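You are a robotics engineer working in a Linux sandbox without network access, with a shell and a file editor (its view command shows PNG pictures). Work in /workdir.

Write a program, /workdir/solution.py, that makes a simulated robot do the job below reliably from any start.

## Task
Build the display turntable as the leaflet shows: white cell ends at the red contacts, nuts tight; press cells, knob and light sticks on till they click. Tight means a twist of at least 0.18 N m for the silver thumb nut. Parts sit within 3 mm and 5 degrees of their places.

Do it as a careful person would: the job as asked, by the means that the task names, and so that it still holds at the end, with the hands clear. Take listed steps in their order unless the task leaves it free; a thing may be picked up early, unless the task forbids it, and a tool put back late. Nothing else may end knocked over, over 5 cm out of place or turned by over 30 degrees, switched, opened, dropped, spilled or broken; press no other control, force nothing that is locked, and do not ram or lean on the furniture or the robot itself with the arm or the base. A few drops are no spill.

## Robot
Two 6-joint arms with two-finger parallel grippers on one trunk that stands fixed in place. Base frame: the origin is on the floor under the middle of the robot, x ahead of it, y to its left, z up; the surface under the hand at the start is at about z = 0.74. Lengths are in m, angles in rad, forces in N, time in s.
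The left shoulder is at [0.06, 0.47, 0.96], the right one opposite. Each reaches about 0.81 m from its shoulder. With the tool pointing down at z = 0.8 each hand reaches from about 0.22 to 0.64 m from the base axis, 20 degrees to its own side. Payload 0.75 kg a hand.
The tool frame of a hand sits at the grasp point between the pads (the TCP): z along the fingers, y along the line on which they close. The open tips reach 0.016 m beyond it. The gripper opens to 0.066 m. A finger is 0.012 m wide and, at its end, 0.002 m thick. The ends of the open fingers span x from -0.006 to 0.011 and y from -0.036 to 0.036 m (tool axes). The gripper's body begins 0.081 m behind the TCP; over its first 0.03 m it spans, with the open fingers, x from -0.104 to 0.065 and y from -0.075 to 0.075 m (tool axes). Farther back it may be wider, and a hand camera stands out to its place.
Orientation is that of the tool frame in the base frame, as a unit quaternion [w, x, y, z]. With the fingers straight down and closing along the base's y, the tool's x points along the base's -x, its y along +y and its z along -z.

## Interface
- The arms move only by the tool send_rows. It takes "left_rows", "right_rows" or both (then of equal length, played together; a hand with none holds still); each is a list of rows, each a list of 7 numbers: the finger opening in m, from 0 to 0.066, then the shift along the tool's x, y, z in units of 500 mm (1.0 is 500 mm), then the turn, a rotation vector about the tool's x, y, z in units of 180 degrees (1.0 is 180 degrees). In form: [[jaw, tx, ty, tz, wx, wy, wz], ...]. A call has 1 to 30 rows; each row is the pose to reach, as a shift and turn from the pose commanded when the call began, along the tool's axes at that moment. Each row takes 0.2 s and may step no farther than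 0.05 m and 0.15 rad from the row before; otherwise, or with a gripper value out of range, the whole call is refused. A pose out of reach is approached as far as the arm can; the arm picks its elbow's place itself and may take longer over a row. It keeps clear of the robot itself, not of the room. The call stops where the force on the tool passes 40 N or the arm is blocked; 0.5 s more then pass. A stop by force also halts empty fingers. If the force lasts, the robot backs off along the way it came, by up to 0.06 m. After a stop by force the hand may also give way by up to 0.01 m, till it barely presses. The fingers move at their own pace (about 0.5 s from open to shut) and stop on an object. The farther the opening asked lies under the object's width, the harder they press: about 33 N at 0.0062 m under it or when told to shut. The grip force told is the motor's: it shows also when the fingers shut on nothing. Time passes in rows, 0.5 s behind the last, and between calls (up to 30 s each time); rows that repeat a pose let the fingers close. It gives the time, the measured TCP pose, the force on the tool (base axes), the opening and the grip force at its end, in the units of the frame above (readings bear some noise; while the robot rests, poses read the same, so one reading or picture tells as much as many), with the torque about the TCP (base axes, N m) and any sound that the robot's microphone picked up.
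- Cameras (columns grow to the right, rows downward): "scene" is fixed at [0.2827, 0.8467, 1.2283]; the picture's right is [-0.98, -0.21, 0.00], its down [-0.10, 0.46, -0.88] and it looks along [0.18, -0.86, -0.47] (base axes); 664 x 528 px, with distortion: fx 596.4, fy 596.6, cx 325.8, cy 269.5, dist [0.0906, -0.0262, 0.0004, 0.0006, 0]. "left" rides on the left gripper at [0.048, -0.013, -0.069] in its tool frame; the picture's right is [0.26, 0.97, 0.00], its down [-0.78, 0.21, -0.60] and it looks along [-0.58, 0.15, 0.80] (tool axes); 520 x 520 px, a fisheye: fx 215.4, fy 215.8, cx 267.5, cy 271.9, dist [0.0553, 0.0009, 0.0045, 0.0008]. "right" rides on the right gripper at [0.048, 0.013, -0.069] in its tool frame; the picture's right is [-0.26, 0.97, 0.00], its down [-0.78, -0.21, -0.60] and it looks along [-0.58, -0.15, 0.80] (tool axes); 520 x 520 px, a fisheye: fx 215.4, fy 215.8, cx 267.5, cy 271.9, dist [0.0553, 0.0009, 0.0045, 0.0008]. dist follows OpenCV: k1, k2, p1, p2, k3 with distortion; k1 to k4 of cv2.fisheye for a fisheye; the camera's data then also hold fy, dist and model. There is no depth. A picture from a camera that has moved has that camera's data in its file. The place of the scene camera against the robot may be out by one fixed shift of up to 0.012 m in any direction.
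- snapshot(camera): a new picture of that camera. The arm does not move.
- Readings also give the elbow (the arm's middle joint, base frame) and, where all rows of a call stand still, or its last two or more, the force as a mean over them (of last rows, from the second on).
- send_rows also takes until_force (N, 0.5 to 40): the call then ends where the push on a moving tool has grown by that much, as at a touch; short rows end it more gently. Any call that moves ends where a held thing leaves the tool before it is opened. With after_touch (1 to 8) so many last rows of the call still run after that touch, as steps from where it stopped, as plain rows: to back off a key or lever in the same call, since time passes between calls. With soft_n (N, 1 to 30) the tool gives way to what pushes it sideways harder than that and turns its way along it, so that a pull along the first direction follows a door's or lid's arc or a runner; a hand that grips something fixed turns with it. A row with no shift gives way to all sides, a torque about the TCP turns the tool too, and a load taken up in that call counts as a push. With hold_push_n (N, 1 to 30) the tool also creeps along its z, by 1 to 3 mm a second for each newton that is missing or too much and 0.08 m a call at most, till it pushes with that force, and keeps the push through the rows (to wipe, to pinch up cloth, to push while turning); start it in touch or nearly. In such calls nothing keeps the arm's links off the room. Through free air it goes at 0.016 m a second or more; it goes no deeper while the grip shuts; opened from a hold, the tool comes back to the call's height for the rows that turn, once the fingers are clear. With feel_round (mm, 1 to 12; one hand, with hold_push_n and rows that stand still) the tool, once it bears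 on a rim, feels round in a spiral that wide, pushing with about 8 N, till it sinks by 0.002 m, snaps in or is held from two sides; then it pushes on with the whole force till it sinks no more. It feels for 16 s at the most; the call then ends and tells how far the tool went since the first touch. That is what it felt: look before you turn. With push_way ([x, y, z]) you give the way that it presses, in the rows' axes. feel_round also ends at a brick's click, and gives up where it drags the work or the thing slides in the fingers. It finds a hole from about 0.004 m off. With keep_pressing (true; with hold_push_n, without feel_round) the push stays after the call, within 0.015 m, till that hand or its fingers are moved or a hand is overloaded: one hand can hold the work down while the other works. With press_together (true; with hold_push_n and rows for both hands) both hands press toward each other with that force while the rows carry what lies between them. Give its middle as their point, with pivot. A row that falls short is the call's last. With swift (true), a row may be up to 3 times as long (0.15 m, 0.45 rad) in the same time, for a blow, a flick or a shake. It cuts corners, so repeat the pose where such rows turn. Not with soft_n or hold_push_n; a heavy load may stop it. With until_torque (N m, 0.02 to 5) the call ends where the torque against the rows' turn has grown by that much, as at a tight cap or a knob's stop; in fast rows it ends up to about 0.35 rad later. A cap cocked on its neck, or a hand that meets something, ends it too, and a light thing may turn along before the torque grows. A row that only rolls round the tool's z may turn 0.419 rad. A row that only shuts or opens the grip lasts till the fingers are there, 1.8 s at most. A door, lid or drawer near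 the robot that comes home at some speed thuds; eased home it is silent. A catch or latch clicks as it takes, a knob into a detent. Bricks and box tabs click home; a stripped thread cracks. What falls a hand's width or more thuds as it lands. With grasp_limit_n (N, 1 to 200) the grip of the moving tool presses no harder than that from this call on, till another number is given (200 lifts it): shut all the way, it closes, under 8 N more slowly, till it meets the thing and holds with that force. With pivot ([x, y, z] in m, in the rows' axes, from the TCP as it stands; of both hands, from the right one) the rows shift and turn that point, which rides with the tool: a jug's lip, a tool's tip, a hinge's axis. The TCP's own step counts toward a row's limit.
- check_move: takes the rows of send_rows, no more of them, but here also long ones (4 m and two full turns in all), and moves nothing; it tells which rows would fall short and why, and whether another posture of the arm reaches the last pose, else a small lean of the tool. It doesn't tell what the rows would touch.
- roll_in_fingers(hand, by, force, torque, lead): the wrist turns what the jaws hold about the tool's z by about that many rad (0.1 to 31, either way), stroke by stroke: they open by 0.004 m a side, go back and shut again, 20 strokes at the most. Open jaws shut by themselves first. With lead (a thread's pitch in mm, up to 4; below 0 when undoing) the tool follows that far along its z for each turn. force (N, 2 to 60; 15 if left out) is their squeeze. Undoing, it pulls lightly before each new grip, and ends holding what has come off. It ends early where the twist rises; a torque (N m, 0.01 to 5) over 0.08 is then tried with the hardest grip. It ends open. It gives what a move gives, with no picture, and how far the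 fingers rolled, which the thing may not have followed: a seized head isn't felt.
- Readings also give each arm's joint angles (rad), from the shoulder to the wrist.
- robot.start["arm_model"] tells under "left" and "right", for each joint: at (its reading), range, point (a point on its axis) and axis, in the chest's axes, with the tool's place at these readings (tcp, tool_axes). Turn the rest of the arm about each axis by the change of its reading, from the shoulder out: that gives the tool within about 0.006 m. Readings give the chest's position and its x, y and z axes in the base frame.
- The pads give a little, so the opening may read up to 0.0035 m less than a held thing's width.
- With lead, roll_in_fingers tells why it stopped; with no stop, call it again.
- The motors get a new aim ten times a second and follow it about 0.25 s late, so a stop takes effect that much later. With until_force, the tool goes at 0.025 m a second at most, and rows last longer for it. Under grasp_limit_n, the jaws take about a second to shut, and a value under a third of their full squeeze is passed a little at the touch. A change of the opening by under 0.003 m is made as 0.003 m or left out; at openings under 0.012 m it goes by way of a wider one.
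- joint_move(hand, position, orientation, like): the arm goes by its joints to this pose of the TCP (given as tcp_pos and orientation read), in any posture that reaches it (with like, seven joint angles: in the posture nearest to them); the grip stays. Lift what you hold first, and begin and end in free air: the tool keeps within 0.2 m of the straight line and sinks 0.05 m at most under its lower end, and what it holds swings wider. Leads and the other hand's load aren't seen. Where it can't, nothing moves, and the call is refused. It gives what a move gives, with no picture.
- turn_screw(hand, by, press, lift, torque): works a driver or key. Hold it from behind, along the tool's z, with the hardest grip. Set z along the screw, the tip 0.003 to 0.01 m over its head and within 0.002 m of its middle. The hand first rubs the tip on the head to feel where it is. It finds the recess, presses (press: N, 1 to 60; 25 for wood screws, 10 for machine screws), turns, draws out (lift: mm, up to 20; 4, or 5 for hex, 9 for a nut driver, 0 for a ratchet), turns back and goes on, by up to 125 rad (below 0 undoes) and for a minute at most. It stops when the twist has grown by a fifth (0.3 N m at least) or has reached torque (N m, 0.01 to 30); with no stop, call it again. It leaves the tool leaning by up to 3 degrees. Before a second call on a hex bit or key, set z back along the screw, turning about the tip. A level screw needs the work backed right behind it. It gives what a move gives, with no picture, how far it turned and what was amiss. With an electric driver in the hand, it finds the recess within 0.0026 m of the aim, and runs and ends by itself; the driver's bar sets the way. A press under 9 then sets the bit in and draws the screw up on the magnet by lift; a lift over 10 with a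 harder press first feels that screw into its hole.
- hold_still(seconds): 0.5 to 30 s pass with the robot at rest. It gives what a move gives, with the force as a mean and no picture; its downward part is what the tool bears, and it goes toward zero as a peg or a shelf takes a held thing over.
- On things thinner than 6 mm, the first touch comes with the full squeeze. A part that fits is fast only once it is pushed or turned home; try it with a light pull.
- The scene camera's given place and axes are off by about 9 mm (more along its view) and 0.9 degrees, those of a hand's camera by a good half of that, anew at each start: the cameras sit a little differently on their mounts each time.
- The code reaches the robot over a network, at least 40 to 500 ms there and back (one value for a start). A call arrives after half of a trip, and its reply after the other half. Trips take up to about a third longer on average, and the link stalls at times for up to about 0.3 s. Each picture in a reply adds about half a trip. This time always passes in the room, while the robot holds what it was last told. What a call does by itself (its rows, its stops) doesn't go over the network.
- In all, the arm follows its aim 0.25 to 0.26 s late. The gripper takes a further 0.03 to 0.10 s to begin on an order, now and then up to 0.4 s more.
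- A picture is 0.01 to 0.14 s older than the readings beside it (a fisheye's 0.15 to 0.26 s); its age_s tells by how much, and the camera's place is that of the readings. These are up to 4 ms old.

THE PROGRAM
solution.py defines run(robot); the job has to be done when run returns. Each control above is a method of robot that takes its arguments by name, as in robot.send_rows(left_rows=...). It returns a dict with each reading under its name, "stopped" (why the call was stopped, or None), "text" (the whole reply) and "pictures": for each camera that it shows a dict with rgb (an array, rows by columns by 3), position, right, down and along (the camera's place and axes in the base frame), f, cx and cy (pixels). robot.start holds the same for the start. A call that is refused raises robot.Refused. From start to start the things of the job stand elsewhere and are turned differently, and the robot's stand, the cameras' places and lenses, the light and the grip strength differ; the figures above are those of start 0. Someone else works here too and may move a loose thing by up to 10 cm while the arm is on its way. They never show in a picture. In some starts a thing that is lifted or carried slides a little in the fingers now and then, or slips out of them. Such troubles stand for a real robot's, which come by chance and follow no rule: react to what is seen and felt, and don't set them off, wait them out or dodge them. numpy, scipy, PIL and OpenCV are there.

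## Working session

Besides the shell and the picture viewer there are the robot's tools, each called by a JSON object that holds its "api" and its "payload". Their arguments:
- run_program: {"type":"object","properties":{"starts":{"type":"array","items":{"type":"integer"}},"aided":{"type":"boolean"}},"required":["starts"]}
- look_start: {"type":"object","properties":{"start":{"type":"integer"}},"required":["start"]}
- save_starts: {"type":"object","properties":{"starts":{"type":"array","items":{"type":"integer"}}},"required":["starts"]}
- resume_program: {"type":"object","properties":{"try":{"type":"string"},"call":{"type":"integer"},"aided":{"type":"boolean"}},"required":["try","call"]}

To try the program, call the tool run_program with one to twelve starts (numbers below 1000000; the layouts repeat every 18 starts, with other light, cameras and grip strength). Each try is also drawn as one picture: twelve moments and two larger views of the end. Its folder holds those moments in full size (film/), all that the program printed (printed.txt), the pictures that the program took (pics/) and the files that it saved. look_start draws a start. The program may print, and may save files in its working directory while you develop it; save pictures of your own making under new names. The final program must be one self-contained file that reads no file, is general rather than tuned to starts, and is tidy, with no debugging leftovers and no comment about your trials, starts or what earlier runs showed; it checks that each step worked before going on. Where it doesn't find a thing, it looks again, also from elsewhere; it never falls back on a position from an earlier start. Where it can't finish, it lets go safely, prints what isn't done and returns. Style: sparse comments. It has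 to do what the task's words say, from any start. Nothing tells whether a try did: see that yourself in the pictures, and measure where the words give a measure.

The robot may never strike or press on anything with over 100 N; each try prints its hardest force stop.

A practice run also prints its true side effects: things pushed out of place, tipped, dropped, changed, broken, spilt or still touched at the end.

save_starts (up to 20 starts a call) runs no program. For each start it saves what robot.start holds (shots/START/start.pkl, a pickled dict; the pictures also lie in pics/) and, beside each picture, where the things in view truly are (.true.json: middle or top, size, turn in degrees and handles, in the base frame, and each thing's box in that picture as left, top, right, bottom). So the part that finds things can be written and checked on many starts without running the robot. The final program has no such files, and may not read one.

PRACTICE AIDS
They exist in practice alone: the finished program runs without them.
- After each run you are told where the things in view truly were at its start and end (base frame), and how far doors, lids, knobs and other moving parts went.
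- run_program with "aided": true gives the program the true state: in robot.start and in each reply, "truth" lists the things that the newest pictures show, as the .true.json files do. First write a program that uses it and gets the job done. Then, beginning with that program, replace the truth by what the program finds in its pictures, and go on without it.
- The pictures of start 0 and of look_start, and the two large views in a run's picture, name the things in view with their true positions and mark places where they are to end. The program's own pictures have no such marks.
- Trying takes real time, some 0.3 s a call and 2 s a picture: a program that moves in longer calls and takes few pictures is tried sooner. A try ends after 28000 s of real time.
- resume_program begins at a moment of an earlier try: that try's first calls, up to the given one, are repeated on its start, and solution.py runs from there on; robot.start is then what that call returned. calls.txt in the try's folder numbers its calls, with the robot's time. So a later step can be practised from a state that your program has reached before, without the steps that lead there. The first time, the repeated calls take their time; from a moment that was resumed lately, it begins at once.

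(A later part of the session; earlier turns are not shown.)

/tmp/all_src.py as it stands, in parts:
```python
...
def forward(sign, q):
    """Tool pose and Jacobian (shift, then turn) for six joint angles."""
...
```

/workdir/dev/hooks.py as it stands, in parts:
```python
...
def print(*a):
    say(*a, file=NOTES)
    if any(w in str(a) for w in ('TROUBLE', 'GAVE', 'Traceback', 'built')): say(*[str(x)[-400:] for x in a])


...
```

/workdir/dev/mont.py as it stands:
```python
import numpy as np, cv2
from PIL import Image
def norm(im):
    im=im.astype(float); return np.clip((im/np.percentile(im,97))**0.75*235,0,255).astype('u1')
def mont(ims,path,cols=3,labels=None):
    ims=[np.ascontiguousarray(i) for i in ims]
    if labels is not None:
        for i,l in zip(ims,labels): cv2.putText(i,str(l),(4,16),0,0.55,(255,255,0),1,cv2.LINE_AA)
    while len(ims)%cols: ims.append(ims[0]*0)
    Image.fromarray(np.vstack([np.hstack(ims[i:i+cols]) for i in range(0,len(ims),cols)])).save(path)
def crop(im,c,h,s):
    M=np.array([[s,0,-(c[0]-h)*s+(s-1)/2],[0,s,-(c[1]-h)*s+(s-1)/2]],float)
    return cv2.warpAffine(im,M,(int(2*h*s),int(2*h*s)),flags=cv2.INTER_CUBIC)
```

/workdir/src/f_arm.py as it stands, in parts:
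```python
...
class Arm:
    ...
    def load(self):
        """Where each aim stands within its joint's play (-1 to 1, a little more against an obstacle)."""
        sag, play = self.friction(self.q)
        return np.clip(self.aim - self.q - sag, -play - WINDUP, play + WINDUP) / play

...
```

```bash
cd /workdir && cat src/k_haul.py src/l_build.py 
```

```text
# ---------------------------------------------------------------- moving the base

SWING = 58 * DEG
LAG = np.array([0.1, 0.08, 0.06, 0.01, 0.03, 0.01])


class Porter(Bench):
    """Slides and turns the base, as the arms reach only part of it where it stands."""

    def lane(self, yaw):
        """The range of y in which the base, so turned, clears both trays."""
        half = 0.105 * abs(np.sin(yaw)) + 0.085 * abs(np.cos(yaw)) + 0.016
        middle = np.mean(self.gap)
        return min(self.gap[0] + half, middle), max(self.gap[1] - half, middle)

    def stretch(self, T, steps):
        """How hard it is to reach the seats of these steps with the base at T."""
        cost = 0
        for kind, at in steps:
            part, p = PARTS[kind], (T @ at)[:3, 3]
            over = {hand.side: max(norm((p - shoulder(hand.sign))[:2]) - 0.565, 0) / part.leeway for hand in self.hands.values()}
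            cost += min(over['left'] ** 2, over['right'] ** 2 + 0.3) if kind == 'nut' else over[part.side] ** 2
        return cost

    def stance(self, steps):
        """The best pose of the base for these steps, counting the work of turning it."""
        now = yaw_of(self.rig.T)
        poses = [on_table(self.front, y, yaw) for yaw in now + np.arange(-180, 180, 3) * DEG for y in np.linspace(*self.lane(yaw), 5)]
        return min(poses, key=lambda T: self.stretch(T, steps) + 0.25 * abs(wrap(yaw_of(T) - now)))

    def glide(self, place, turn):
        start, yaw = self.rig.T[:2, 3], yaw_of(self.rig.T)
        poses = []
        for t in np.linspace(0, 1, int(max(norm(place - start) / 0.008, abs(turn) / 0.06)) + 3):
            x, y = start + t * (place - start)
            poses.append(on_table(x, y + (np.clip(y, *self.lane(yaw + t * turn)) - y) * min(5 * t, 1), yaw + t * turn))
        return poses

    def handle(self, hand, spot, poses, least):
        """The tool's pose on the base that holds an upright spot through these poses, its pads facing the pull."""
        way, middle = [apply(T, np.array([*spot[:2], 0]) * MM) for T in poses], len(poses) // 2
        out, pull = way[middle] - shoulder(hand.sign), unit(way[middle + 1] - way[middle - 1])
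        heading = (np.arctan2(out[1], out[0]) - yaw_of(poses[middle])) / DEG
        holds = [grip(*spot[:3], heading + aside, tilt) for tilt in range(least, 46, 4) for aside in range(-45, 46, 15)]
        costs = [max(strain(hand, T @ hold, 0.025) for T in poses[::4] + poses[-1:]) - 1.5 * (pull @ (poses[middle] @ hold)[:3, 1]) ** 2
                 for hold in holds]
        if min(costs) == np.inf:
            raise Trouble('the base is out of reach')
        return holds[np.argmin(costs)]

    def haul(self, spots, place, turn):
        """Slides and turns the base, each hand holding its spot (x, y, floor, width)."""
        hands, top = list(spots), self.rig.T[2, 3] + 0.115
        holds = {hand: self.handle(hand, spot, self.glide(place, turn), 24 * (len(spots) - 1)) for hand, spot in spots.items()}
        self.park(*(hand for hand in self.hands.values() if hand not in hands))
        self.out |= {hand.side for hand in hands}
        play({hand: hand.plan(self.route(hand, hand.raised(self.rig.T @ holds[hand], top))) for hand in hands})
        for hand, spot in spots.items():
            if not self.rig.see(hand.look()):
                raise Trouble('the base has moved')
            T = self.rig.T @ holds[hand]
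            hand.jaw = spot[3] * MM + 0.014
            above = hand.raised(T, top - 0.03)
            hand.follow(hand.path(hand.tool, above) + hand.path(above, T), 0.02)
            hand.settle(T, 1.2 * MM, 2)
            hand.set_jaw(0)
            note('handle', hand.side, hand.miss(T) / MM, hand.width / MM, np.arccos(-T[2, 2]) / DEG)
        poses = self.glide(place, turn)
        holds = {hand: inv(poses[0]) @ hand.tool for hand in hands}
        lag = {hand: hand.aim - hand.q for hand in hands}
        guesses = [self.rig.T]
        for stretch in filter(len, np.split(np.array(poses[1:]), [2, 4, *range(7, len(poses), 3)]) + [poses[-1:]]):
            paths = {hand: [hand.joints(T @ holds[hand]) + lag[hand] for T in stretch] for hand in hands}
            play({hand: hand.ramp(hand.aim, path[0], 0.015) + path[1:] for hand, path in paths.items()})
            T = np.mean([hand.tool @ inv(holds[hand]) for hand in hands], 0)
            guesses.append(on_table(*T[:2, 3], yaw_of(T)))
            lag = {hand: np.clip(hand.aim - hand.q, -LAG, LAG) for hand in hands}
        play({hand: hand.ramp(hand.aim, hand.slack(), 0.02) for hand in hands})
        set_jaws({hand: spot[3] * MM + 0.014 for hand, spot in spots.items()})
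        play({hand: hand.plan(hand.path(hand.tool, hand.raised(hand.tool, top))) for hand in hands})
        set_jaws(dict.fromkeys(hands, OPEN))
        view = hands[0].look()
        for self.rig.T in guesses[:-5:-1]:
            if self.rig.see(view, 10, 6):
                note('after haul', (self.rig.T - poses[-1])[:3, 3] / MM, wrap(yaw_of(self.rig.T) - yaw_of(poses[-1])) / DEG)
                return
        raise Trouble('lost the base')

    def arrange(self, steps):
        """Brings the base to where the seats of these steps are within reach."""
        left, right = self.hands.values()
        goal = self.stance(steps)
        note('stance', goal[:2, 3], yaw_of(goal) / DEG, self.stretch(goal, steps), self.stretch(self.rig.T, steps))
        for _ in range(8):
            place, rest = goal[:2, 3], wrap(yaw_of(goal) - yaw_of(self.rig.T))
            if self.stretch(self.rig.T, steps) < self.stretch(goal, steps) + 0.6:
                break
            if abs(rest) < 3 * DEG or self.rig.T[0, 3] > self.front + 0.03:
                hand = min(left, right, key=lambda hand: norm(self.rig.T[:3, 3] - shoulder(hand.sign)))
                self.haul({hand: (0, 0, 26, 6)}, place, 0)
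                continue
            angles = [(wrap(yaw_of(self.rig.T) + np.arctan2(y, x) - np.pi / 2), x, y) for x, y in POSTS]
            strokes = [(np.clip(a + rest, -SWING, SWING) - a, x, y) for a, x, y in angles if abs(a) < SWING + 0.02]
            turn, x, y = max(strokes, key=lambda stroke: stroke[0] / rest)
            self.haul({left: (x, y, 26, 14), right: (-x, -y, 26, 14)}, place, turn)


# ---------------------------------------------------------------- handling parts

LIFT = 0.03
PECKS = np.array([(-0.7, 0), (-1.5, 0), (-1.5, -1.3), (-1.5, 1.3), (-0.7, 0), (-2, -2.4), (-2, 2.4), (-3.5, 0), (-1.5, 0.6), (0.5, -0.6)]) * MM
WIGGLE = np.array([(0, 0, 50), (0, 0, -50), (0, 0, 0), (0.7, 0, 0), (0, 0.7, 0), (-0.7, 0, 0), (0, -0.7, 0), (0, 0, 0)]) * 1e-3
HAND_OVER = [seat(x, y, 50) for x, y in [(a * i, b * j) for a, b in ((48, 42), (68, 32)) for i in SIDES for j in SIDES] + [(-45, -62), (0, -68)]]
ROLL_LIMIT = 2.9


class Handler(Porter):
    """Takes parts up, feels them into their seats and lets them go."""

    def choose(self, hands, part, grips, T, target):
        """The first hand and its best hold that suit both the pick at T and the seat at target, with the twins of both poses."""
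        best, scene = (np.inf, None, None, None, None), self.scene()
        for hand in hands:
            for hold in grips if best[0] == np.inf else ():
                first, source = best_twin(hand, part, T, hold, scene, 0.025, part.ajar + 0.005)
                if first < best[0]:
                    second, goal = best_twin(hand, part, target, hold, scene, part.entry + 0.012, part.ajar)
                    best = min(best, (first + second, hand, hold, source, goal), key=lambda option: option[0])
        return best[1:]

    def fetch(self, kind, at, hands, grips):
        """Picks up a part of this kind; returns the twin of its seat that suits the hold."""
        part = PARTS[kind]
        for _ in range(6):
            if not self.places(kind):
                self.search(kind, self.last_seen)
            guess = self.places(kind)[0]
            hand, hold, T, goal = self.choose(hands, part, grips, guess, self.rig.T @ at)
            if not hand and len(hands) == 1:
                self.hand_over(kind, hands[0])
                continue
            self.loose = [item for item in self.loose if item[1] is not guess]
            if not hand:
                note('no hold', part.name, guess[:3, 3] / MM)
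                self.rejected.append(guess)
                continue
            self.travel(hand, hand.raised(T @ hold, (T @ hold)[2, 3] + 0.035))
            rise, lean = (2.5, 3) if kind in ('deck', 'platter') else (1, 1)
            found = locate(hand.look(), part.body, T, [4, 4, rise], [lean, lean, 5 if len(part.rests) > 1 else 0.1], self.scene())
            note('pick', part.name, found.score, found.count, (found.T - T)[:3, 3] / MM, 'lean', np.arccos(-(T @ hold)[2, 2]) / DEG, hand.side)
            self.last_seen = T[:3, 3]
            if found.score < 0.4:
                self.rejected.append(guess)
                self.search(kind, self.last_seen)
            elif self.grasp(hand, part, found.T, hold):
                self.source = kind, hand.tool
                hand.rise(LIFT)
                return inv(self.rig.T) @ goal
        raise Trouble(f'the {part.name} cannot be picked up')

    def hand_over(self, kind, taker):
        """Puts a nut down on the deck, where this hand can take it from straight above."""
        giver = next(hand for hand in self.hands.values() if hand is not taker)
        at = min(HAND_OVER, key=lambda at: max(span(taker, self.rig.T @ at), span(giver, self.rig.T @ at) - 0.06))
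        at = self.fetch(kind, at, [giver, taker], upright(4))
        hand, part, hold = self.held
        self.travel(hand, lifted(self.rig.T @ at @ hold, 0.02))
        T = self.sight(at)
        hand.line(T, 0.005)
        self.sink(hand, T)
        self.release(hand, part)
        self.loose.insert(0, (kind, self.rig.T @ at))

    def grasp(self, hand, part, T, hold):
        """Comes down on the part at T and shuts the fingers; tells whether they hold it."""
        hand.jaw, above = min(part.ajar + 0.005, OPEN), lifted(T @ hold, 0.022)
        hand.follow(hand.path(hand.tool, above) + hand.path(above, T @ hold))
        hand.settle(T @ hold, 1 * MM, 3)
        hand.set_jaw(0)
        note('  gripped', hand.miss(T @ hold) / MM, hand.width / MM)
        if part.fills(hand.width):
            hold = inv(T) @ hand.tool
            hold[:3, 3] += hold[:3, 1] * inv(hold)[1, 3]
            self.held = hand, part, hold
        else:
            self.release(hand, part)
        return bool(self.held)

    def release(self, hand, part):
        hand.relax()
        hand.set_jaw(max(part.ajar, hand.width + 0.005))
        self.held = None
        hand.rise(0.025)
        hand.set_jaw(OPEN)

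    def put_back(self):
        (hand, part, hold), (kind, T) = self.held, self.source
        self.travel(hand, hand.raised(T, T[2, 3] + LIFT))
        hand.line(T, 0.005)
        hand.bear(3)
        self.release(hand, part)
        self.loose.insert(0, (kind, T @ inv(hold)))

    def refit(self, view):
        """Measures how the held part sits in the fingers."""
        hand, part, hold = self.held
        camera = hand.camera(view.q)
        scene = [(body, inv(camera) @ at) for body, at in [(TABLE, TABLE_TOP)] + self.scene()]
        for shift, turn, least in (((2, 0.4, 1.5), (1, 3, 1), 0.47), ((4, 0.5, 5), (2, 9, 2), 0.4)):
            doubt = freedom(inv(hand.mount) @ pose(PINCH), np.array(shift) * MM, np.array(turn) * DEG)
            found = view.fit_body(part.body, inv(hand.mount) @ inv(hold), doubt, scene)
            fitted = inv(hand.mount @ found.T)
            log_fit(view, part.body, found, self.scene())
            note('  in hand', found.score, found.count, (inv(fitted) - inv(hold))[:3, 3] / MM, rotvec(fitted[:3, :3].T @ hold[:3, :3]) / DEG)
            if found.score > least:
                self.held = hand, part, fitted
                return

    def sight(self, at):
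        """Measures the held part and the base afresh; returns the tool pose that seats the part."""
        hand, part, hold = self.held
        view = hand.look()
        if not part.fills(hand.width):
            raise Trouble(f'the {part.name} has slipped')
        self.refit(view)
        before = self.rig.T
        load = [(part.body, hand.tool @ inv(self.held[2]))]
        if part.body is not DECK and not (self.rig.see(view, others=load) or self.rig.see(view, 8, 4, load)):
            raise Trouble('the base has moved')
        note('  base', LOG[-1]['score'], LOG[-1]['count'], (self.rig.T @ at - before @ at)[:3, 3] / MM)
        return self.rig.T @ at @ self.held[2]

    def feel(self, hand, T, axes, line, entry):
        """Slides the part out and back over its seat, bearing lightly; tells whether it has sunk, stuck or slid."""
        way, rim, stalls, last = 1, 0, 0, np.inf
        for k in range(10):
            along, across, height = axes @ hand.miss(T)
            rim, stalls, last = max(rim, height), (stalls + 1) * (k > 1 and abs(along - last) < 0.25 * MM), along
            if height < max(entry - 3.3 * MM, rim - 1.6 * MM):
                return 'sunk'
            if stalls > 1:
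                return 'stuck'
            if way < 0 and along < -2.2 * MM:
                break
            way = -1 if along > 1.6 * MM else way
            step = np.array([way * (1.4 + 0.7 * stalls) * MM, np.clip(line - across, -MM, MM)]) * (k > 0)
            hand.rub([[*(step @ axes[:2, :2]), 0]], 2.5)
            note('    rub', axes @ hand.miss(T) / MM)
        return 'slid'

    def caught(self, hand):
        """Gives the nut its first turn and tries it with a light pull."""
        hand.roll(-ROLL_LIMIT * hand.sign, hand.bearing(3))
        height = hand.tool[2, 3]
        hand.bear(-5)
        note('  pull', (hand.tool[2, 3] - height) / MM, hand.force)
        return hand.tool[2, 3] - height < 1.5 * MM

    def lower(self, at):
        """Sets the held part into its seat, feeling for it wherever it lands on the rim."""
        hand, part, hold = self.held
        T, nut = self.rig.T @ at @ hold, part.body is NUT
        self.travel(hand, hand.raised(T, T[2, 3] + part.entry + 0.014))
        out = unit((T[:3, 3] - shoulder(hand.sign)) * [1, 1, 0])
        axes = np.array([out, np.cross(UP, out), UP])
        for aside in PECKS:
            T = self.sight(at)
            aim = pose(T[:3, 3] + (aside - [1.3 * MM * nut, 0]) @ axes[:2], T[:3, :3])
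            hand.line(lifted(aim, part.entry + 0.004))
            hand.settle(lifted(aim, part.entry + 0.004), 1.2 * MM, 1)
            over = axes @ hand.miss(T) / MM
            hand.line(lifted(aim, part.entry - 0.004), 0.004)
            note('  peck', over, axes @ hand.miss(T) / MM, hand.force[2])
            felt = self.feel(hand, T, axes, aside[1], part.entry)
            if felt != 'slid' and self.caught(hand) if nut else felt == 'sunk':
                return T
            hand.rise(max(part.entry + 0.014 - hand.miss(T)[2], 0.003))
        raise Trouble(f'the {part.name} does not go into its seat')

    def sink(self, hand, T, short=3 * MM):
        """Lets the part down as its seat guides it, until it is no more than short of T."""
        stalls = 0
        while hand.miss(T)[2] > 1 * MM:
            height = hand.miss(T)[2]
            if height > 2.5 * MM:
                hand.line(lifted(hand.tool, -min(height, 6 * MM)), 0.005)
            for force in (4, 6, 8):
                if hand.miss(T)[2] > max(height - 2 * MM, 1 * MM):
                    hand.bear(force)
            note('    sink', hand.miss(T) / MM, hand.force[2])
            if hand.miss(T)[2] > height - 1 * MM:
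                if hand.miss(T)[2] < short:
                    return
                stalls += 1
                if stalls > 4:
                    raise Trouble(f'the {self.held[1].name} sticks on the way down')
                hand.rub(WIGGLE * stalls, 4)
                note('  wiggle', hand.miss(T) / MM)

    def press(self, hand, top, force):
        """Presses on a point with the fingertips, until there is a click."""
        R = hand.tool[:3, :3]
        T = pose(top - R @ TIP, R)
        hand.jaw = 0.008
        hand.line(lifted(T, 0.012))
        hand.settle(lifted(T, 0.01), 1 * MM, 2)
        hand.line(lifted(T, -0.002), 0.006)
        for share in (0.4, 0.6, 0.8, 1):
            if not hand.clicked:
                hand.bear(share * force)
                note('  bear', share * force, hand.miss(T) / MM, hand.force)
        hand.relax()
        hand.rise(0.02)
        hand.set_jaw(OPEN)
```

```bash
cd /workdir && cat src/m_job.py dev/hooks.py dev/x6.py dev/sm.py
```

```text
# ---------------------------------------------------------------- the job

TURN, PITCH = 2 * np.pi, 1 * MM
STANCES = {0: STEPS[:1], 1: STEPS[1:3], 2: STEPS[2:3], 3: STEPS[3:]}


class Task:
    """One step of the leaflet and how far it has come."""

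    def __init__(self, kind, at):
        self.kind, self.part, self.at, self.hand = kind, PARTS[kind], at, None
        self.hold, self.fast, self.angle, self.twists = None, False, 0, []


class Builder(Handler):
    def screw(self, task):
        """Turns the held nut until it is tight. Near the end it goes in small steps, lest the nut be wrung out of the fingers."""
        hand, twists = task.hand, task.twists
        first, last = 2.0 * hand.sign, -ROLL_LIMIT * hand.sign
        hand.bear(3)
        centre, aim = hand.tool[:3, 3], hand.aim
        while task.angle > -3 * TURN:
            while True:
                side, before = hand.tool[:3, 1], hand.q[5]
                centre = centre + side * (side @ (hand.tool[:3, 3] - centre))
                rise = np.array(twists[-3:]) - np.median(twists[:7]) if twists else np.zeros(1)
                if rise[-1] > 0.27 or rise.min() > 0.2:
                    note('  tight', task.angle / TURN, np.median(twists[:7]), np.array(twists[-6:]) * 100)
                    return
                if abs(last - hand.aim[5]) < 0.05:
                    break
                step = max(task.angle - 0.5 * TURN, 0.3 if rise[-1] < 0.08 else 0.15)
                hand.roll(hand.aim[5] - hand.sign * min(step, abs(last - hand.aim[5])), aim)
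                task.angle -= abs(hand.q[5] - before)
                centre[2] -= abs(hand.q[5] - before) / TURN * PITCH
                twists.append(hand.torque[2])
            hand.set_jaw(0.034)
            hand.roll(first, hand.slack())
            hand.settle(hand.aimed(centre, 0, -hand.sign * first), 0.8 * MM, 3)
            hand.set_jaw(0)
            if not task.part.fills(hand.width):
                raise Trouble('the nut has left the fingers')
            aim = hand.slack()
        task.hold = None
        raise Trouble('the nut does not come tight')

    def insert(self, task):
        left, right = self.hands.values()
        hands, target = sorted([left, right], key=lambda hand: hand.side != task.part.side), self.rig.T @ task.at
        if task.kind == 'nut':
            hands = [right if span(left, target) > max(span(right, target), 0.575) else left]
        if task.kind == 'deck':
            self.relocate()
        task.at = self.fetch(task.kind, task.at, hands, task.part.grips)
        hand = task.hand = self.held[0]
        hand.clicked, task.fast, task.twists = False, False, []
        T = self.lower(task.at)
        task.hold, task.angle = self.held[2], 6.25 * TURN - abs(hand.q[5] - hand.joints(T)[5])

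    def fasten(self, task):
        """Brings a part that has entered its seat home, and lets it go."""
        hand, part, T = task.hand, task.part, self.rig.T @ task.at
        if not self.held:
            self.travel(hand, lifted(T @ task.hold, 0.035))
            if not self.grasp(hand, part, lifted(T, max(task.angle, 0) / TURN * PITCH * (task.kind == 'nut')), task.hold):
                task.hold = None
                raise Trouble(f'the {part.name} has left its seat')
        if task.kind == 'nut':
            self.screw(task)
        else:
            self.sink(hand, T @ task.hold, 5.5 * MM if part.click else 3 * MM)
        for force in (9, 13) if part.click else ():
            if not hand.clicked:
                hand.bear(force)
                note('  push', hand.miss(T @ task.hold) / MM, hand.force)
        self.release(hand, part)
        if part.click and not hand.clicked:
            corners = apply(T, part.body.corners())
            self.press(hand, np.r_[corners[:, :2].mean(0), corners[:, 2].max()], 30)
        task.fast = hand.clicked or not part.click

    def sighted(self, task, view):
        """Where a view shows the part against its seat, or None."""
        body = task.part.body
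        starts = [pose(R=rot([lean * DEG, 0, 0])) for lean in ((0, -3, 3, -6, 6) if body is BACKDROP else (0,))]
        if body is not BACKDROP:
            self.rig.see(view, others=[(body, self.rig.T @ task.at)])
        T = self.rig.T @ task.at
        fits = [locate(view, body, T @ start, [1.5, 1.5, 2], 1.5, self.scene()) for start in starts]
        found = max(fits, key=lambda found: found.score * found.count ** 0.5)
        note('  check', found.score, found.count, (found.T - T)[:3, 3] / MM, rotvec(T[:3, :3].T @ found.T[:3, :3]) / DEG)
        return found.T if found.score > 0.4 else None

    def sits(self, task):
        """Whether the part is in its place; one that is seen to be off it is taken up afresh."""
        hand, seen = task.hand, None
        for spin in (None, 0.8, -0.8):
            view = hand.look() if spin is None else self.watch(hand, (self.rig.T @ task.at)[:3, 3], 0.2, 0.3, spin)
            seen, T = self.sighted(task, view), self.rig.T @ task.at
            if seen is not None:
                off, lean = seen[:3, 3] - T[:3, 3], lean_of(inv(T) @ seen)
                if norm(off[:2]) < 3 * MM and off[2] < 3.5 * MM and lean < (2.7 if task.kind == 'backdrop' else 5) * DEG:
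                    return True
                if task.kind == 'backdrop' and norm(off) < 4 * MM:
                    task.fast = False
                    return False
        if task.kind != 'nut' and not hand.clicked or seen is None:
            task.hold, self.last_seen = None, T[:3, 3]
            self.loose[:0] = [(task.kind, seen)] * (seen is not None)
            return False
        return True

    def install(self, task):
        stance = STANCES.get(len(self.rig.built))
        if task.hold is None:
            if stance:
                self.arrange(stance)
            self.insert(task)
            checkpoint(self, 'entered', task)
        if not task.fast:
            self.fasten(task)
        if not (self.sits(task) and task.fast):
            raise Trouble(f'the {task.part.name} is not home yet')
        self.rig.built.append((task.kind, task.at))

    def recover(self, task):
        """Brings the hands into free air, puts back what they still carry and finds the base again."""
        if self.held and (task.hold is not None or not self.held[1].fills(self.held[0].width)):
            self.last_seen, self.held = self.held[0].tool[:3, 3], None
        for hand in self.hands.values():
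            if hand.side in self.out:
                if not (self.held and self.held[0] is hand):
                    hand.set_jaw(hand.width + 0.012)
                hand.rise(max(TABLE_Z + 0.11 - hand.tool[2, 3], 0.025))
                hand.jump(hand.slack())
                if not (self.held and self.held[0] is hand):
                    hand.set_jaw(OPEN)
        if self.held:
            self.put_back()
        if self.front and not task.fast:
            self.relocate()

    def persist(self, step, task):
        """Tries a step again and again, as long as there is hope."""
        for tries in range(1, 9):
            try:
                if tries > 1:
                    self.recover(task)
                return step()
            except (Trouble, self.robot.Refused) as trouble:
                note('TROUBLE', trouble)
                last = trouble
        raise Trouble(last)

    def build(self):
        tasks = [Task(*step) for step in STEPS]
        if not self.front:
            self.persist(self.explore, tasks[0])
            checkpoint(self, 'explored')
        for task in tasks[len(self.rig.built):]:
            self.persist(lambda: self.install(task), task)
            checkpoint(self, f'done {len(self.rig.built) - 1}')
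        self.park(*self.hands.values())


# ================================================================ DEV ONLY
import pickle, time, io, os, traceback
NOTES = open('notes.txt', 'w', buffering=1)
say = print


def print(*a):
    say(*a, file=NOTES)
    if any(w in str(a) for w in ('TROUBLE', 'GAVE', 'Traceback', 'built')): say(*[str(x)[-400:] for x in a])


np.set_printoptions(precision=2, suppress=True, linewidth=220)


def _fmt(a):
    if isinstance(a, (float, np.floating)):
        return f'{a:.3g}' if abs(a) < 100 else f'{a:.0f}'
    if isinstance(a, np.ndarray):
        return '[' + ' '.join(_fmt(float(x)) if abs(x) < 0.95 and a.size < 3 else f'{x:.1f}' for x in a.ravel()) + ']'
    if isinstance(a, (list, tuple)):
        return '(' + ' '.join(map(_fmt, a)) + ')'
    return str(a)


class Proxy:
    def __init__(self, robot, calls=0):
        self.robot, self.start, self.Refused, self.calls, self.t = robot, robot.start, robot.Refused, calls, 0
        self.truth = robot.start.get('truth', [])
        self.last = robot.start

    def __getattr__(self, name):
        def call(**k):
            o = getattr(self.robot, name)(**k)
            self.calls += 1
            self.t = o.get('t', self.t)
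            self.last = o
            if o.get('truth'):
                self.truth = o['truth']
            txt = o.get('text', '')
            extra = [l for l in txt.split('\n') if l and not any(l.startswith(x) for x in ('t:', 'left_', 'right_', 'chest')) and 'joints allow' not in l]
            key = (name, ''.join(c for c in ' '.join(extra) if not c.isdigit() and c not in '-.'))
            if name != 'snapshot' and (o.get('stopped') or extra):
                print(f'   #{self.calls} {name}:', ' | '.join(extra)[:300])
            SEEN.add(key)
            return o
        return call


PROXY, SEEN = [None], set()
LOG = []


def note(*a):
    print(f'{PROXY[0].calls}@{PROXY[0].t:.0f}', *map(_fmt, a))


_locate = locate


def locate(view, body, T, shift, turn, others=()):
    f = _locate(view, body, T, shift, turn, others)
    name = next((k for k, v in globals().items() if v is body), '?')
    LOG.append(dict(call=view.call, name=name, prior=T, T=f.T, seen=f.seen, score=f.score, count=f.count, shift=shift, turn=turn,
                    others=[(next((k for k, v in globals().items() if v is b), '?'), at) for b, at in others]))
    return f


def log_fit(view, body, f, others):
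    name = next((k for k, v in globals().items() if v is body), '?')
    LOG.append(dict(call=view.call, name=name, T=view.hand.camera(view.q) @ f.T, seen=f.T, score=f.score, count=f.count,
                    others=[(next((k for k, v in globals().items() if v is b), '?'), at) for b, at in others]))


_look = Hand.look
VIEWS = {}


def _dev_look(self):
    v = _look(self)
    v.call = PROXY[0].calls
    pic = PROXY[0].last['pictures'][self.side]
    VIEWS[v.call] = dict(side=self.side, pic={k: (cv2.imencode('.png', x)[1] if k == 'rgb' else x) for k, x in pic.items()}, q=v.q,
                         cam=self.camera(v.q), mount=self.mount, w=self.width, truth=PROXY[0].truth)
    return v


Hand.look = _dev_look


def _flat(o, memo):
    if isinstance(o, Proxy): return ('@', 'robot')
    if isinstance(o, Part): return ('@', 'part', next(k for k, v in PARTS.items() if v is o))
    if isinstance(o, Body): return ('@', 'body', next(k for k, v in globals().items() if v is o))
    if isinstance(o, (Hand, Rig, Bench, Fit, View, Task)):
        if id(o) in memo: return ('@', 'ref', id(o))
        memo.add(id(o))
        d = dict(hand=o.hand, q=o.q) if isinstance(o, View) else o.__dict__
        return ('@', 'obj', id(o), type(o).__name__, {k: _flat(v, memo) for k, v in d.items()})
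    if isinstance(o, (list, tuple)): return type(o)(_flat(x, memo) for x in o)
    if isinstance(o, dict): return {k: _flat(v, memo) for k, v in o.items()}
    return o


def _unflat(o, memo):
    if isinstance(o, tuple) and len(o) > 1 and isinstance(o[0], str) and o[0] == '@':
        if o[1] == 'robot': return PROXY[0]
        if o[1] == 'part': return PARTS[o[2]]
        if o[1] == 'body': return globals()[o[2]]
        if o[1] == 'ref': return memo[o[2]]
        x = memo[o[2]] = object.__new__(globals()[o[3]])
        for k, v in o[4].items(): x.__dict__[k] = _unflat(v, memo)
        return x
    if isinstance(o, (list, tuple)): return type(o)(_unflat(x, memo) for x in o)
    if isinstance(o, dict): return {k: _unflat(v, memo) for k, v in o.items()}
    return o


def checkpoint(job, label='', task=None):
    job.dev_task = task
    pickle.dump(_flat(job, set()), open(f'state_{PROXY[0].calls}.pkl', 'wb'))
    print(f'== {PROXY[0].calls} t={PROXY[0].t:.0f} {label}')


def restore(robot, folder, call):
    PROXY[0] = Proxy(robot, call)
    job = _unflat(pickle.load(open(f'/workdir/runs/{folder}/state_{call}.pkl', 'rb')), {})
    return job


def truths(name, truth=None):
    return [t for t in (truth or PROXY[0].truth) if t['name'] == name]


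def run(robot):
    PROXY[0] = Proxy(robot)
    try:
        main(robot)
    except Exception:
        print(traceback.format_exc()[-900:])
    pickle.dump((LOG, VIEWS), open('log.pkl', 'wb')); pickle.dump(MOVES, open('moves.pkl', 'wb'))


def take(job, i):
    kind, at = STEPS[i]; part = PARTS[kind]; hand = job.hands[part.side]
    at = job.fetch(kind, at)
    return hand, part, at


MOVES = []
_play = play


def play(plans, **k):
    before = {a: (a.q.copy(), a.aim.copy()) for a in plans}
    ok = _play(plans, **k)
    for a in plans:
        MOVES.append(dict(call=PROXY[0].calls, t=PROXY[0].t, side=a.side, q0=before[a][0], aim0=before[a][1], aims=np.array(plans[a]), q=a.q.copy(), ok=ok,
                          force=a.force, torque=a.torque, w=a.width, offset=a.offset))
    return ok


def said(n=400):
    txt = PROXY[0].last.get('text', '')
    print('   >', ' | '.join(l for l in txt.split('\n') if l and not any(l.startswith(x) for x in ('t:', 'left', 'right', 'chest')))[:n])


def tell(name, side):
    o = PROXY[0].snapshot(camera=side)
    print('   truth', [(t['centre'], t['tilt'], t['yaw']) for t in o['truth'] if t['name'] == name])


def finish(job, i, hand, part, at):
    job.check(hand, part, at); job.rig.built.append((STEPS[i][0], at)); checkpoint(job, f'done {i}')


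def catch_up(job, folder, call):
    """after restore from an earlier checkpoint: take the arms' state at this call"""
    PROXY[0].calls = call
    for m in pickle.load(open(f'/workdir/runs/{folder}/moves.pkl', 'rb')):
        if m['call'] <= call:
            h = job.hands[m['side']]; h.aim = m['aims'][-1]; h.q = m['q']
    for h in job.hands.values():
        if f'{h.side}_tcp_pos' in PROXY[0].start: h.read(PROXY[0].start)


def verdict(job):
    """dev: compares the truth with the seats"""
    seen = {}
    for hand in job.hands.values():
        if job.rig.T is not None and not job.held:
            job.watch(hand, job.rig.T[:3, 3] + 0.05 * UP, 0.3); seen[hand.side] = PROXY[0].truth
    job.park(*job.hands.values())
    pickle.dump(seen, open('end.pkl', 'wb'))
    print('built', len(job.rig.built), 'backdrop', [t['tilt'] for tr in seen.values() for t in tr if 'backdrop' in t['name']])


def main(robot):
    job = Builder(PROXY[0])
    try:
        job.build()
    except Trouble as e:
        print('GAVE UP', e)
    verdict(job)
"""sm.py RUNDIR... : one line a step"""
import sys,re,glob
for d in [x for a in sys.argv[1:] for x in sorted(glob.glob(f'/workdir/runs/{a}*'))]:
    L=open(d+'/notes.txt').read().split('\n'); out=[]; cur=[]; pk=rb=0
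    print('#####',d.split('/')[-1])
    for l in L:
        w=l.split()
        if not w: continue
        b=' '.join(w[1:])
        if b.startswith('peck'): pk+=1
        elif b.startswith('rub'): rb+=1
        elif b.startswith('pick'):
            m=re.search(r'([\d.]+) \d+ \[.*lean (\S+)',b)
            if float(m[1])<0.55 or 'right' in b and 'nut' in b: cur.append(f'pick{m[1]}')
            if float(m[2])>20: cur.append(f'lean{m[2]}')
        elif b.startswith('pull'): cur.append('pull'+w[2])
        elif b.startswith('tight'): cur.append(f"tight {float(w[2]):.2f} b{w[3]} "+b[b.index('['):].replace('.0',''))
        elif b.startswith('wiggle'): cur.append('wig')
        elif b.startswith('bear'): cur.append('press'+w[2])
        elif b.startswith('handle'): cur.append('h')
        elif b.startswith('in hand'):
            v=[abs(float(x)) for x in re.findall(r'-?[\d.]+',b[b.index('['):])]
            if float(w[3])<0.47 or max(v[:3])>3 or max(v[3:])>4: cur.append(f'inhand{w[3]}/{max(v[:3])}/{max(v[3:])}')
        elif b.startswith('base'):
            v=[abs(float(x)) for x in re.findall(r'-?[\d.]+',b[b.index('['):])]
            if float(w[2])<0.55 or max(v)>4: cur.append(f'base{w[2]}/{max(v)}')
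        elif b.startswith('check'):
            v=[abs(float(x)) for x in re.findall(r'-?[\d.]+',b[b.index('['):])]
            if float(w[2])<0.5 or max(v[:3])>2.6 or max(v[3:])>2.2: cur.append('check'+b[5:])
        elif b.startswith('found') and out: cur.append(b)
        elif b.startswith(('TROUBLE','no hold')) : cur.append(w[0]+' '+b[:70].upper())
        elif w[0][0]=='#' and 'snap' not in b and 'heard' in b or 'out of reach' in b: cur.append(l.strip()[:70])
        elif w[0]=='==' and ('done' in b or 'explored' in b):
            out.append(f"{w[-1]}@{w[1]}:"+(f" {pk}p{rb}r" if pk>1 or rb>2 else '')+' '+' '.join(cur)); cur=[]; pk=rb=0
        elif w[0] in('GAVE','built','Traceback') or 'Error' in l: cur.append(l[:150])
    print(' |'.join(o.rstrip() for o in out),'|',f'{pk}p{rb}r',' '.join(cur)[:1200])
```

```bash
cd /workdir && grep -n -E "stance|handle|after haul|TROUBLE|lane|calibrated|==|blocked|reach" runs/042_start5/notes.txt | cut -c1-220 | head -60
```

```text
1:42@87 calibrated 12 0.611 [0.515 0.037] 20.4
16:58@127 lane (-0.114 0.188) 0.314 0.363 0.384
17:== 58 t=127 explored
18:58@127 stance [0.409 0.0272] -72.6 6.75e-05 19
19:65@141 handle left [0.2 -0.8 -1.4] 5.7 16
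20:78@156 after haul [-10.0 -8.1 0.0] 0.179
21:83@164 handle left [0.4 -0.6 1.6] 13.5 23.9
22:87@169 handle right [0.5 0.4 -1.0] 13.5 23.9
23:98@181 after haul [-3.2 1.5 -0.3] -0.0395
24:104@191 handle left [-0.2 -0.0 -1.3] 13.5 24
25:110@198 handle right [-0.6 0.6 -0.7] 13.5 23.7
26:125@215 after haul [1.7 3.3 -0.3] 0.431
33:== 141 t=243 entered
35:== 147 t=249 done 0
36:147@249 stance [0.409 -0.00646] -3.87 0.00035 10.6
37:154@263 handle left [-0.1 0.2 -0.9] 13.5 23.8
38:159@269 handle right [-0.0 -0.3 -0.2] 13.5 23.8
39:174@287 after haul [-7.2 -13.0 -0.1] 7.96
45:== 188 t=312 entered
53:== 200 t=323 done 1
54:200@323 stance [0.409 -0.0066] 3.79 0 0
60:== 213 t=344 entered
67:== 224 t=354 done 2
68:224@354 stance [0.409 0.0466] -107 2.71 15
69:229@363 handle left [1.0 -0.1 -1.6] 13.5 24
70:235@370 handle right [1.4 -2.0 -1.1] 13.5 23.4
71:   #238 send_rows: stops so far: 1 | stopped in row 5 (left hand): the arm was blocked; the commanded pose is now the measured one
72:238@374 TROUBLE stopped in row 5 (left hand): the arm was blocked; the commanded pose is now the measured one
90:259@402 stance [0.409 0.0483] -105 2.76 7.86
96:265@412 handle left [-0.7 -0.3 -0.3] 13.5 24.4
101:270@417 handle right [0.2 -0.5 -1.6] 13.5 23.4
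104:   #273 send_rows: stops so far: 2 | stopped in row 4 (left hand): the arm was blocked; the commanded pose is now the measured one
105:273@421 TROUBLE stopped in row 4 (left hand): the arm was blocked; the commanded pose is now the measured one
117:285@439 stance [0.409 0.0487] -105 2.82 8.78
124:292@451 handle left [-0.5 -0.4 -0.4] 13.5 24.5
129:297@456 handle right [-0.2 -0.2 -2.4] 13.5 23.3
132:   #300 send_rows: stops so far: 3 | stopped in row 3 (left hand): the arm was blocked; the commanded pose is now the measured one
133:300@460 TROUBLE stopped in row 3 (left hand): the arm was blocked; the commanded pose is now the measured one
145:312@478 stance [0.409 0.0483] -105 2.76 8.16
151:318@488 handle left [-2.0 -0.0 -0.6] 13.5 24.7
157:324@495 handle right [0.1 -0.8 -1.2] 13.5 23.4
160:   #327 send_rows: stops so far: 4 | stopped in row 3 (left hand): the arm was blocked; the commanded pose is now the measured one
161:327@499 TROUBLE stopped in row 3 (left hand): the arm was blocked; the commanded pose is now the measured one
173:339@516 stance [0.409 0.0471] -107 2.68 8.05
180:346@527 handle left [-1.0 -0.4 -0.9] 13.5 24.8
186:352@534 handle right [-0.4 0.8 -0.8] 13.5 23.7
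189:   #355 send_rows: stops so far: 5 | stopped in row 3 (left hand): the arm was blocked; the commanded pose is now the measured one
190:355@538 TROUBLE stopped in row 3 (left hand): the arm was blocked; the commanded pose is now the measured one
202:367@554 stance [0.409 0.0467] -107 2.71 7.39
208:373@563 handle left [-1.9 -0.1 -1.1] 13.3 24.9
213:378@569 handle right [-0.4 -0.9 -1.0] 13.8 23.7
216:   #381 send_rows: stops so far: 6 | stopped in row 1 (left hand): the arm was blocked; the commanded pose is now the measured one
217:381@572 TROUBLE stopped in row 1 (left hand): the arm was blocked; the commanded pose is now the measured one
229:393@589 stance [0.409 0.0486] -105 2.8 7.55
236:400@599 handle left [-0.1 -1.3 1.2] 13.5 24.9
242:406@606 handle right [-1.2 -1.3 -2.3] 13.8 23.8
244:   #408 send_rows: stops so far: 7 | stopped in row 4 (left hand): the arm was blocked; the commanded pose is now the measured one
245:408@609 TROUBLE stopped in row 4 (left hand): the arm was blocked; the commanded pose is now the measured one
257:420@625 stance [0.409 0.0467] -107 2.71 7.29
263:426@635 handle left [-0.3 -1.4 -0.1] 13.5 25
```

View /workdir/runs/042_start5/film.png

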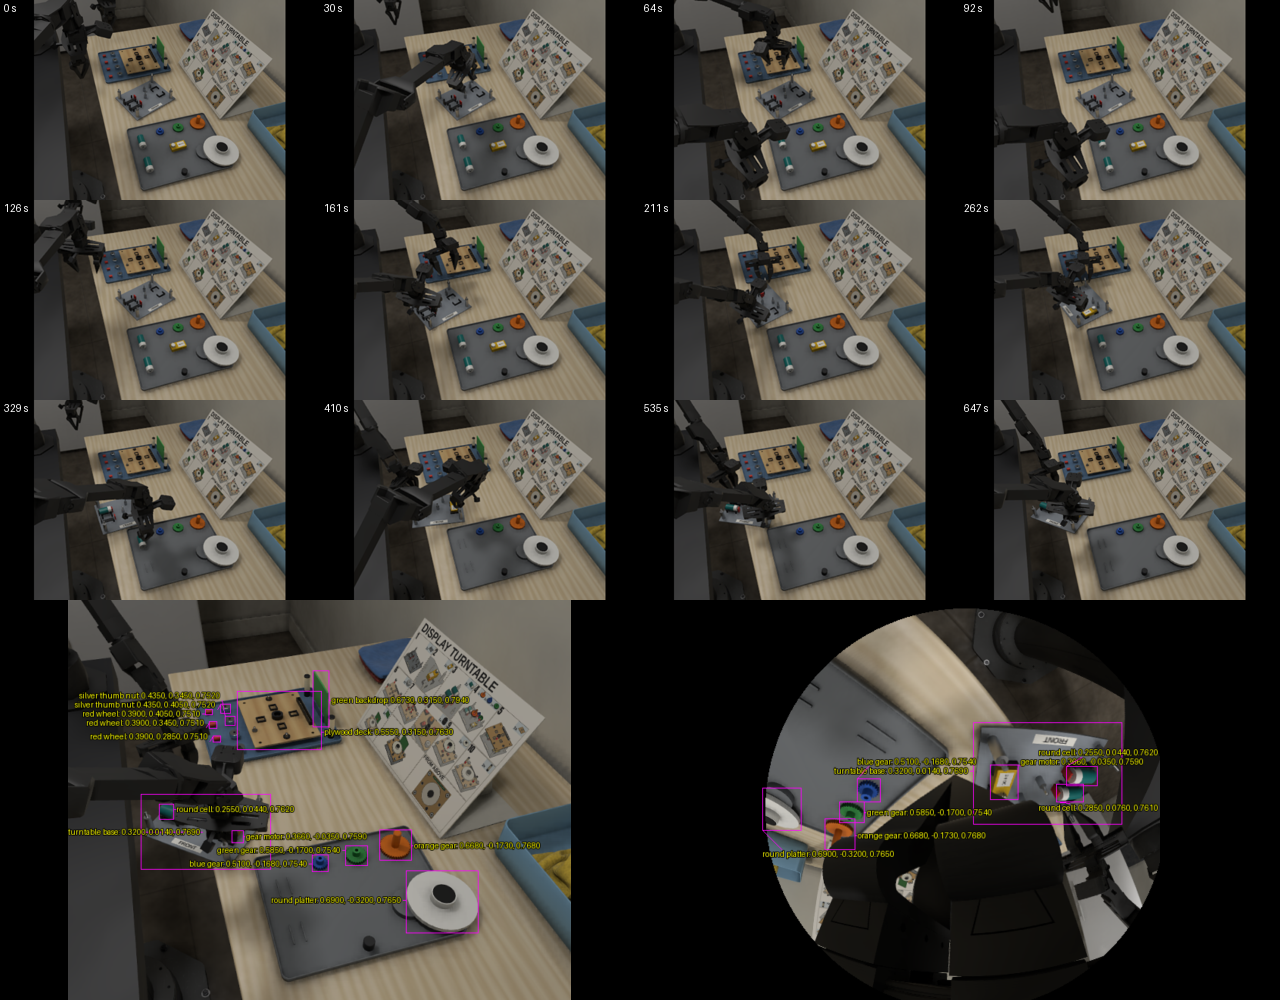

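```bash
cd /workdir/dev && cat env.py | head -20; cat > a_tmp.py <<'E'
import pickle,sys,numpy as np
from env import *
np.set_printoptions(precision=3,suppress=True,linewidth=200)
M=pickle.load(open('/workdir/runs/042_start5/moves.pkl','rb'))
for m in M:
    if 160<=m['call']<=172 or 234<=m['call']<=240 or 270<=m['call']<=274:
        s=1 if m['side']=='left' else -1
        T=forward(s,m['q']+m['offset'])[0]; A=forward(s,m['aims'][-1]+m['offset'])[0]
        print(m['call'],m['side'][0],len(m['aims']),'q',m['q'],'lag',((m['aims'][-1]-m['q'])*1e3).round(),'p',(T[:3,3]*1e3).round(),'F',np.round(m['force']),'w',round(m['w']*1e3,1))
E
python a_tmp.py; sed -n 235,239p ../runs/042_start5/calls.txt | cut -c1-400
```

```text
import sys,glob,pickle
sys.path.insert(0,'/workdir/dev')
open('/tmp/all_src.py','w').write(''.join(open(_f).read() for _f in sorted(glob.glob('/workdir/src/[a-y]_*.py')))); exec(compile(open('/tmp/all_src.py').read(),'/tmp/all_src.py','exec'))
def note(*a): pass
def log_fit(*a): pass
from mont import mont,crop
from mont import norm as bright
np.set_printoptions(precision=2,suppress=True,linewidth=200)
def quat_R(q): return Rotation.from_quat([q[1],q[2],q[3],q[0]]).as_matrix()
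def overlay(view,items,c=(267,265),h=130,s=2):
    im=crop(bright(view.rgb),c,h,s)
    for e,T in items:
        if not len(e): continue
        uv=view.lens.project(apply(T,e.points)); gap,cl=view.offsets(e,uv,1.5)
        for p,g,k in zip(uv,gap,cl):
            q=(p-np.array(c)+h)*s+(s-1)/2
            cv2.circle(im,(int(q[0]*16),int(q[1]*16)),int(16*(0.6 if s<3 else 1.0)),(0,255,0) if (k>0.3 and abs(g)<0.9) else (255,0,0),-1,cv2.LINE_AA,4)
    return im
160 l 2 q [ 0.608  0.641  1.652  0.492  0.668 -1.377] lag [ 11. -18.  14.  -3.   9.  -3.] p [444. 142. 784.] F [12. -6.  0.] w 13.5
160 r 3 q [ 0.916  0.571  1.782 -0.109  0.422  0.189] lag [-24.  -5. -21.  11.   1. -21.] p [373. -76. 786.] F [-6. -3.  2.] w 13.8
161 l 2 q [ 0.627  0.583  1.766  0.502  0.585 -1.296] lag [ 18. -19.  14.  -3.  10.  -3.] p [426. 151. 784.] F [11. -6.  0.] w 13.5
161 r 3 q [ 0.866  0.596  1.73   0.062  0.456 -0.106] lag [-37.  -4. -22.   5.  -5. -13.] p [388. -76. 785.] F [-12.  -6.   4.] w 13.5
162 l 3 q [ 0.672  0.523  1.882  0.481  0.465 -1.106] lag [ 24. -20.  17.   7.   5.  -8.] p [407. 154. 784.] F [11. -3. -1.] w 13.5
162 r 4 q [ 0.801  0.639  1.646  0.237  0.517 -0.464] lag [-41.  -6. -18.   1.  -5. -16.] p [412. -75. 786.] F [-12.  -5.   5.] w 13.5
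163 l 3 q [ 0.742  0.483  1.967  0.396  0.346 -0.82 ] lag [ 29. -19.  13.   4.  10.  -2.] p [387. 149. 784.] F [10. -2.  0.] w 13.5
163 r 3 q [ 0.749  0.68   1.564  0.354  0.609 -0.763] lag [-47.  -2. -27.  -7.  -1.  -6.] p [428. -76. 786.] F [-13.  -4.   6.] w 13.5
164 l 4 q [ 0.828  0.462  2.007  0.141  0.285 -0.349] lag [ 35. -16.   8.  -9.   7.  14.] p [367. 139. 784.] F [ 9. -1.  2.] w 13.5
164 r 3 q [ 0.702  0.742  1.441  0.401  0.732 -0.986] lag [-53.  -3. -25.  -6.  -2.  -6.] p [447. -76. 785.] F [-14.  -2.   7.] w 13.5
165 l 4 q [ 0.94   0.462  2.006 -0.258  0.288  0.284] lag [ 28. -10.  -4. -11.   6.   9.] p [345. 121. 784.] F [ 4. -0. -4.] w 13.5
165 r 3 q [ 0.662  0.808  1.309  0.429  0.867 -1.173] lag [-60.  -5. -22. -10.  -7.  -4.] p [463. -76. 786.] F [-14.  -2.   6.] w 13.5
166 l 4 q [ 1.031  0.488  1.955 -0.539  0.368  0.784] lag [ 31.  -1. -22.  12.   7.  -8.] p [334. 102. 784.] F [1. 7. 4.] w 13.5
166 r 3 q [ 0.632  0.881  1.165  0.433  0.998 -1.328] lag [-68.  -5. -24. -15.  -3.  -5.] p [479. -76. 785.] F [-14.  -1.   4.] w 13.5
167 l 4 q [ 1.086  0.545  1.845 -0.596  0.538  1.053] lag [ 71.   5. -37.   4. -30.   9.] p [334.  91. 781.] F [-3. 26. 15.] w 13.8
167 r 3 q [ 0.611  0.965  0.998  0.428  1.171 -1.468] lag [-79.  -5. -28. -19. -20.  -3.] p [486. -78. 785.] F [-25.  -6.   8.] w 13.8
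168 l 2 q [ 1.174  0.57   1.798 -0.606  0.475  1.08 ] lag [ 23. -15.  -6.   8.  -4.  -1.] p [305.  43. 784.] F [ 6. -4. -7.] w 13.8
168 r 1 q [ 0.591  0.972  0.984  0.431  1.156 -1.471] lag [-71. -12. -18. -23. -22.   1.] p [498. -83. 785.] F [-18.  -3.   8.] w 13.8
169 l 1 q [ 1.173  0.57   1.797 -0.602  0.479  1.068] lag [  1. -21.  -9.  -4.  -6.  12.] p [306.  43. 784.] F [ 1.  1. -6.] w 13.8
169 r 3 q [ 0.59   0.97   0.988  0.432  1.155 -1.468] lag [  1. -23. -14.  -0.  -0.  -3.] p [498. -84. 785.] F [ 1. -0.  1.] w 13.5
170 l 2 q [ 1.173  0.571  1.796 -0.602  0.482  1.077] lag [  1. -21.  -8.  -4.  -9.   3.] p [306.  44. 784.] F [-1.  2. -1.] w 27.6
170 r 2 q [ 0.59   0.97   0.984  0.426  1.157 -1.467] lag [  1. -23. -10.   5.  -2.  -3.] p [499. -84. 786.] F [-5. -3. -0.] w 28.6
171 l 6 q [ 1.173  0.421  1.767 -0.463  0.643  0.909] lag [  1. -30. -19.  -4.   2.   7.] p [305.  44. 854.] F [-0. -0. -2.] w 27.6
171 r 6 q [ 0.591  0.873  0.94   0.402  1.292 -1.404] lag [  3. -37. -20.  -1.  -2.   7.] p [497. -85. 852.] F [-0. -1. -4.] w 28.6
172 l 2 q [ 1.173  0.421  1.766 -0.469  0.645  0.915] lag [  1. -30. -17.   2.  -0.   1.] p [306.  44. 854.] F [-1.  0. -4.] w 65.5
172 r 2 q [ 0.591  0.872  0.939  0.4    1.292 -1.405] lag [  2. -37. -18.   1.  -2.   8.] p [498. -85. 853.] F [ 1.  1. -2.] w 66.0
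234 r 2 q [ 0.59   1.037  0.851  0.407  1.287 -1.578] lag [ 10. -37. -17.  -1.   4.  10.] p [499. -84. 785.] F [ 3.  1. -4.] w 28.1
235 r 2 q [ 0.591  1.037  0.85   0.405  1.289 -1.575] lag [  9. -37. -16.   1.   1.   7.] p [499. -84. 785.] F [-1. -0. -0.] w 13.5
236 l 2 q [ 1.181  0.577  1.795 -0.632  0.514  1.166] lag [-25. -20.  13.  -3.   6.  -9.] p [306.  49. 781.] F [-0. -9.  1.] w 13.8
236 r 2 q [ 0.598  0.959  1.     0.415  1.164 -1.503] lag [  4. -42.  -2.   6.   6.   5.] p [493. -85. 786.] F [13.  9.  0.] w 13.5
237 l 3 q [ 1.139  0.53   1.89  -0.602  0.417  0.977] lag [-67. -25.  13.  -4.  14.  -9.] p [306.  67. 781.] F [ -4. -15.   1.] w 13.8
237 r 2 q [ 0.614  0.892  1.142  0.429  1.068 -1.419] lag [ -3. -40.  -8.   8.   2.   6.] p [477. -87. 784.] F [ 5.  4. -0.] w 13.5
239 l 2 q [ 1.083  0.482  1.985 -0.492  0.317  0.677] lag [ -1. -20.  -8.   5.  -6. -14.] p [307.  87. 781.] F [-3.  3.  1.] w 25.5
240 l 6 q [ 1.084  0.327  1.948 -0.326  0.508  0.496] lag [ -2. -38. -10.  -1.  -7.  -5.] p [306.  87. 847.] F [ 0. -0. -3.] w 25.5
270 r 2 q [ 0.633  0.985  0.96   0.412  1.286 -1.74 ] lag [  4.  -6. -12.   7.   9.   1.] p [464. -77. 784.] F [-5. -4.  1.] w 13.5
271 l 3 q [ 1.072  0.463  2.016 -0.449  0.272  0.557] lag [-40. -34.   9.   2.   1.  -9.] p [305.  90. 783.] F [ -1. -12.  -1.] w 13.5
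271 r 2 q [ 0.631  0.923  1.086  0.442  1.175 -1.676] lag [  9. -20.  14.  -1.   5.   7.] p [460. -79. 784.] F [11.  8.  3.] w 13.5
272 l 3 q [ 1.027  0.442  2.061 -0.183  0.216  0.122] lag [-107.  -32.    3.   43.   11.  -58.] p [305. 100. 783.] F [ -8. -20.  -3.] w 13.5
272 r 2 q [ 0.649  0.849  1.233  0.45   1.072 -1.588] lag [  9. -18.   8.   1.   1.  11.] p [444. -83. 784.] F [8. 6. 2.] w 13.5
274 l 2 q [ 1.003  0.435  2.067  0.003  0.227 -0.125] lag [ -0. -18.  -9.  -2.  -1.  -1.] p [306. 104. 784.] F [-2.  2.  1.] w 25.5
235 369.8 s send_rows
236 370.8 s send_rows
237 372.2 s send_rows
238 374.0 s send_rows
239 375.2 s send_rows
```

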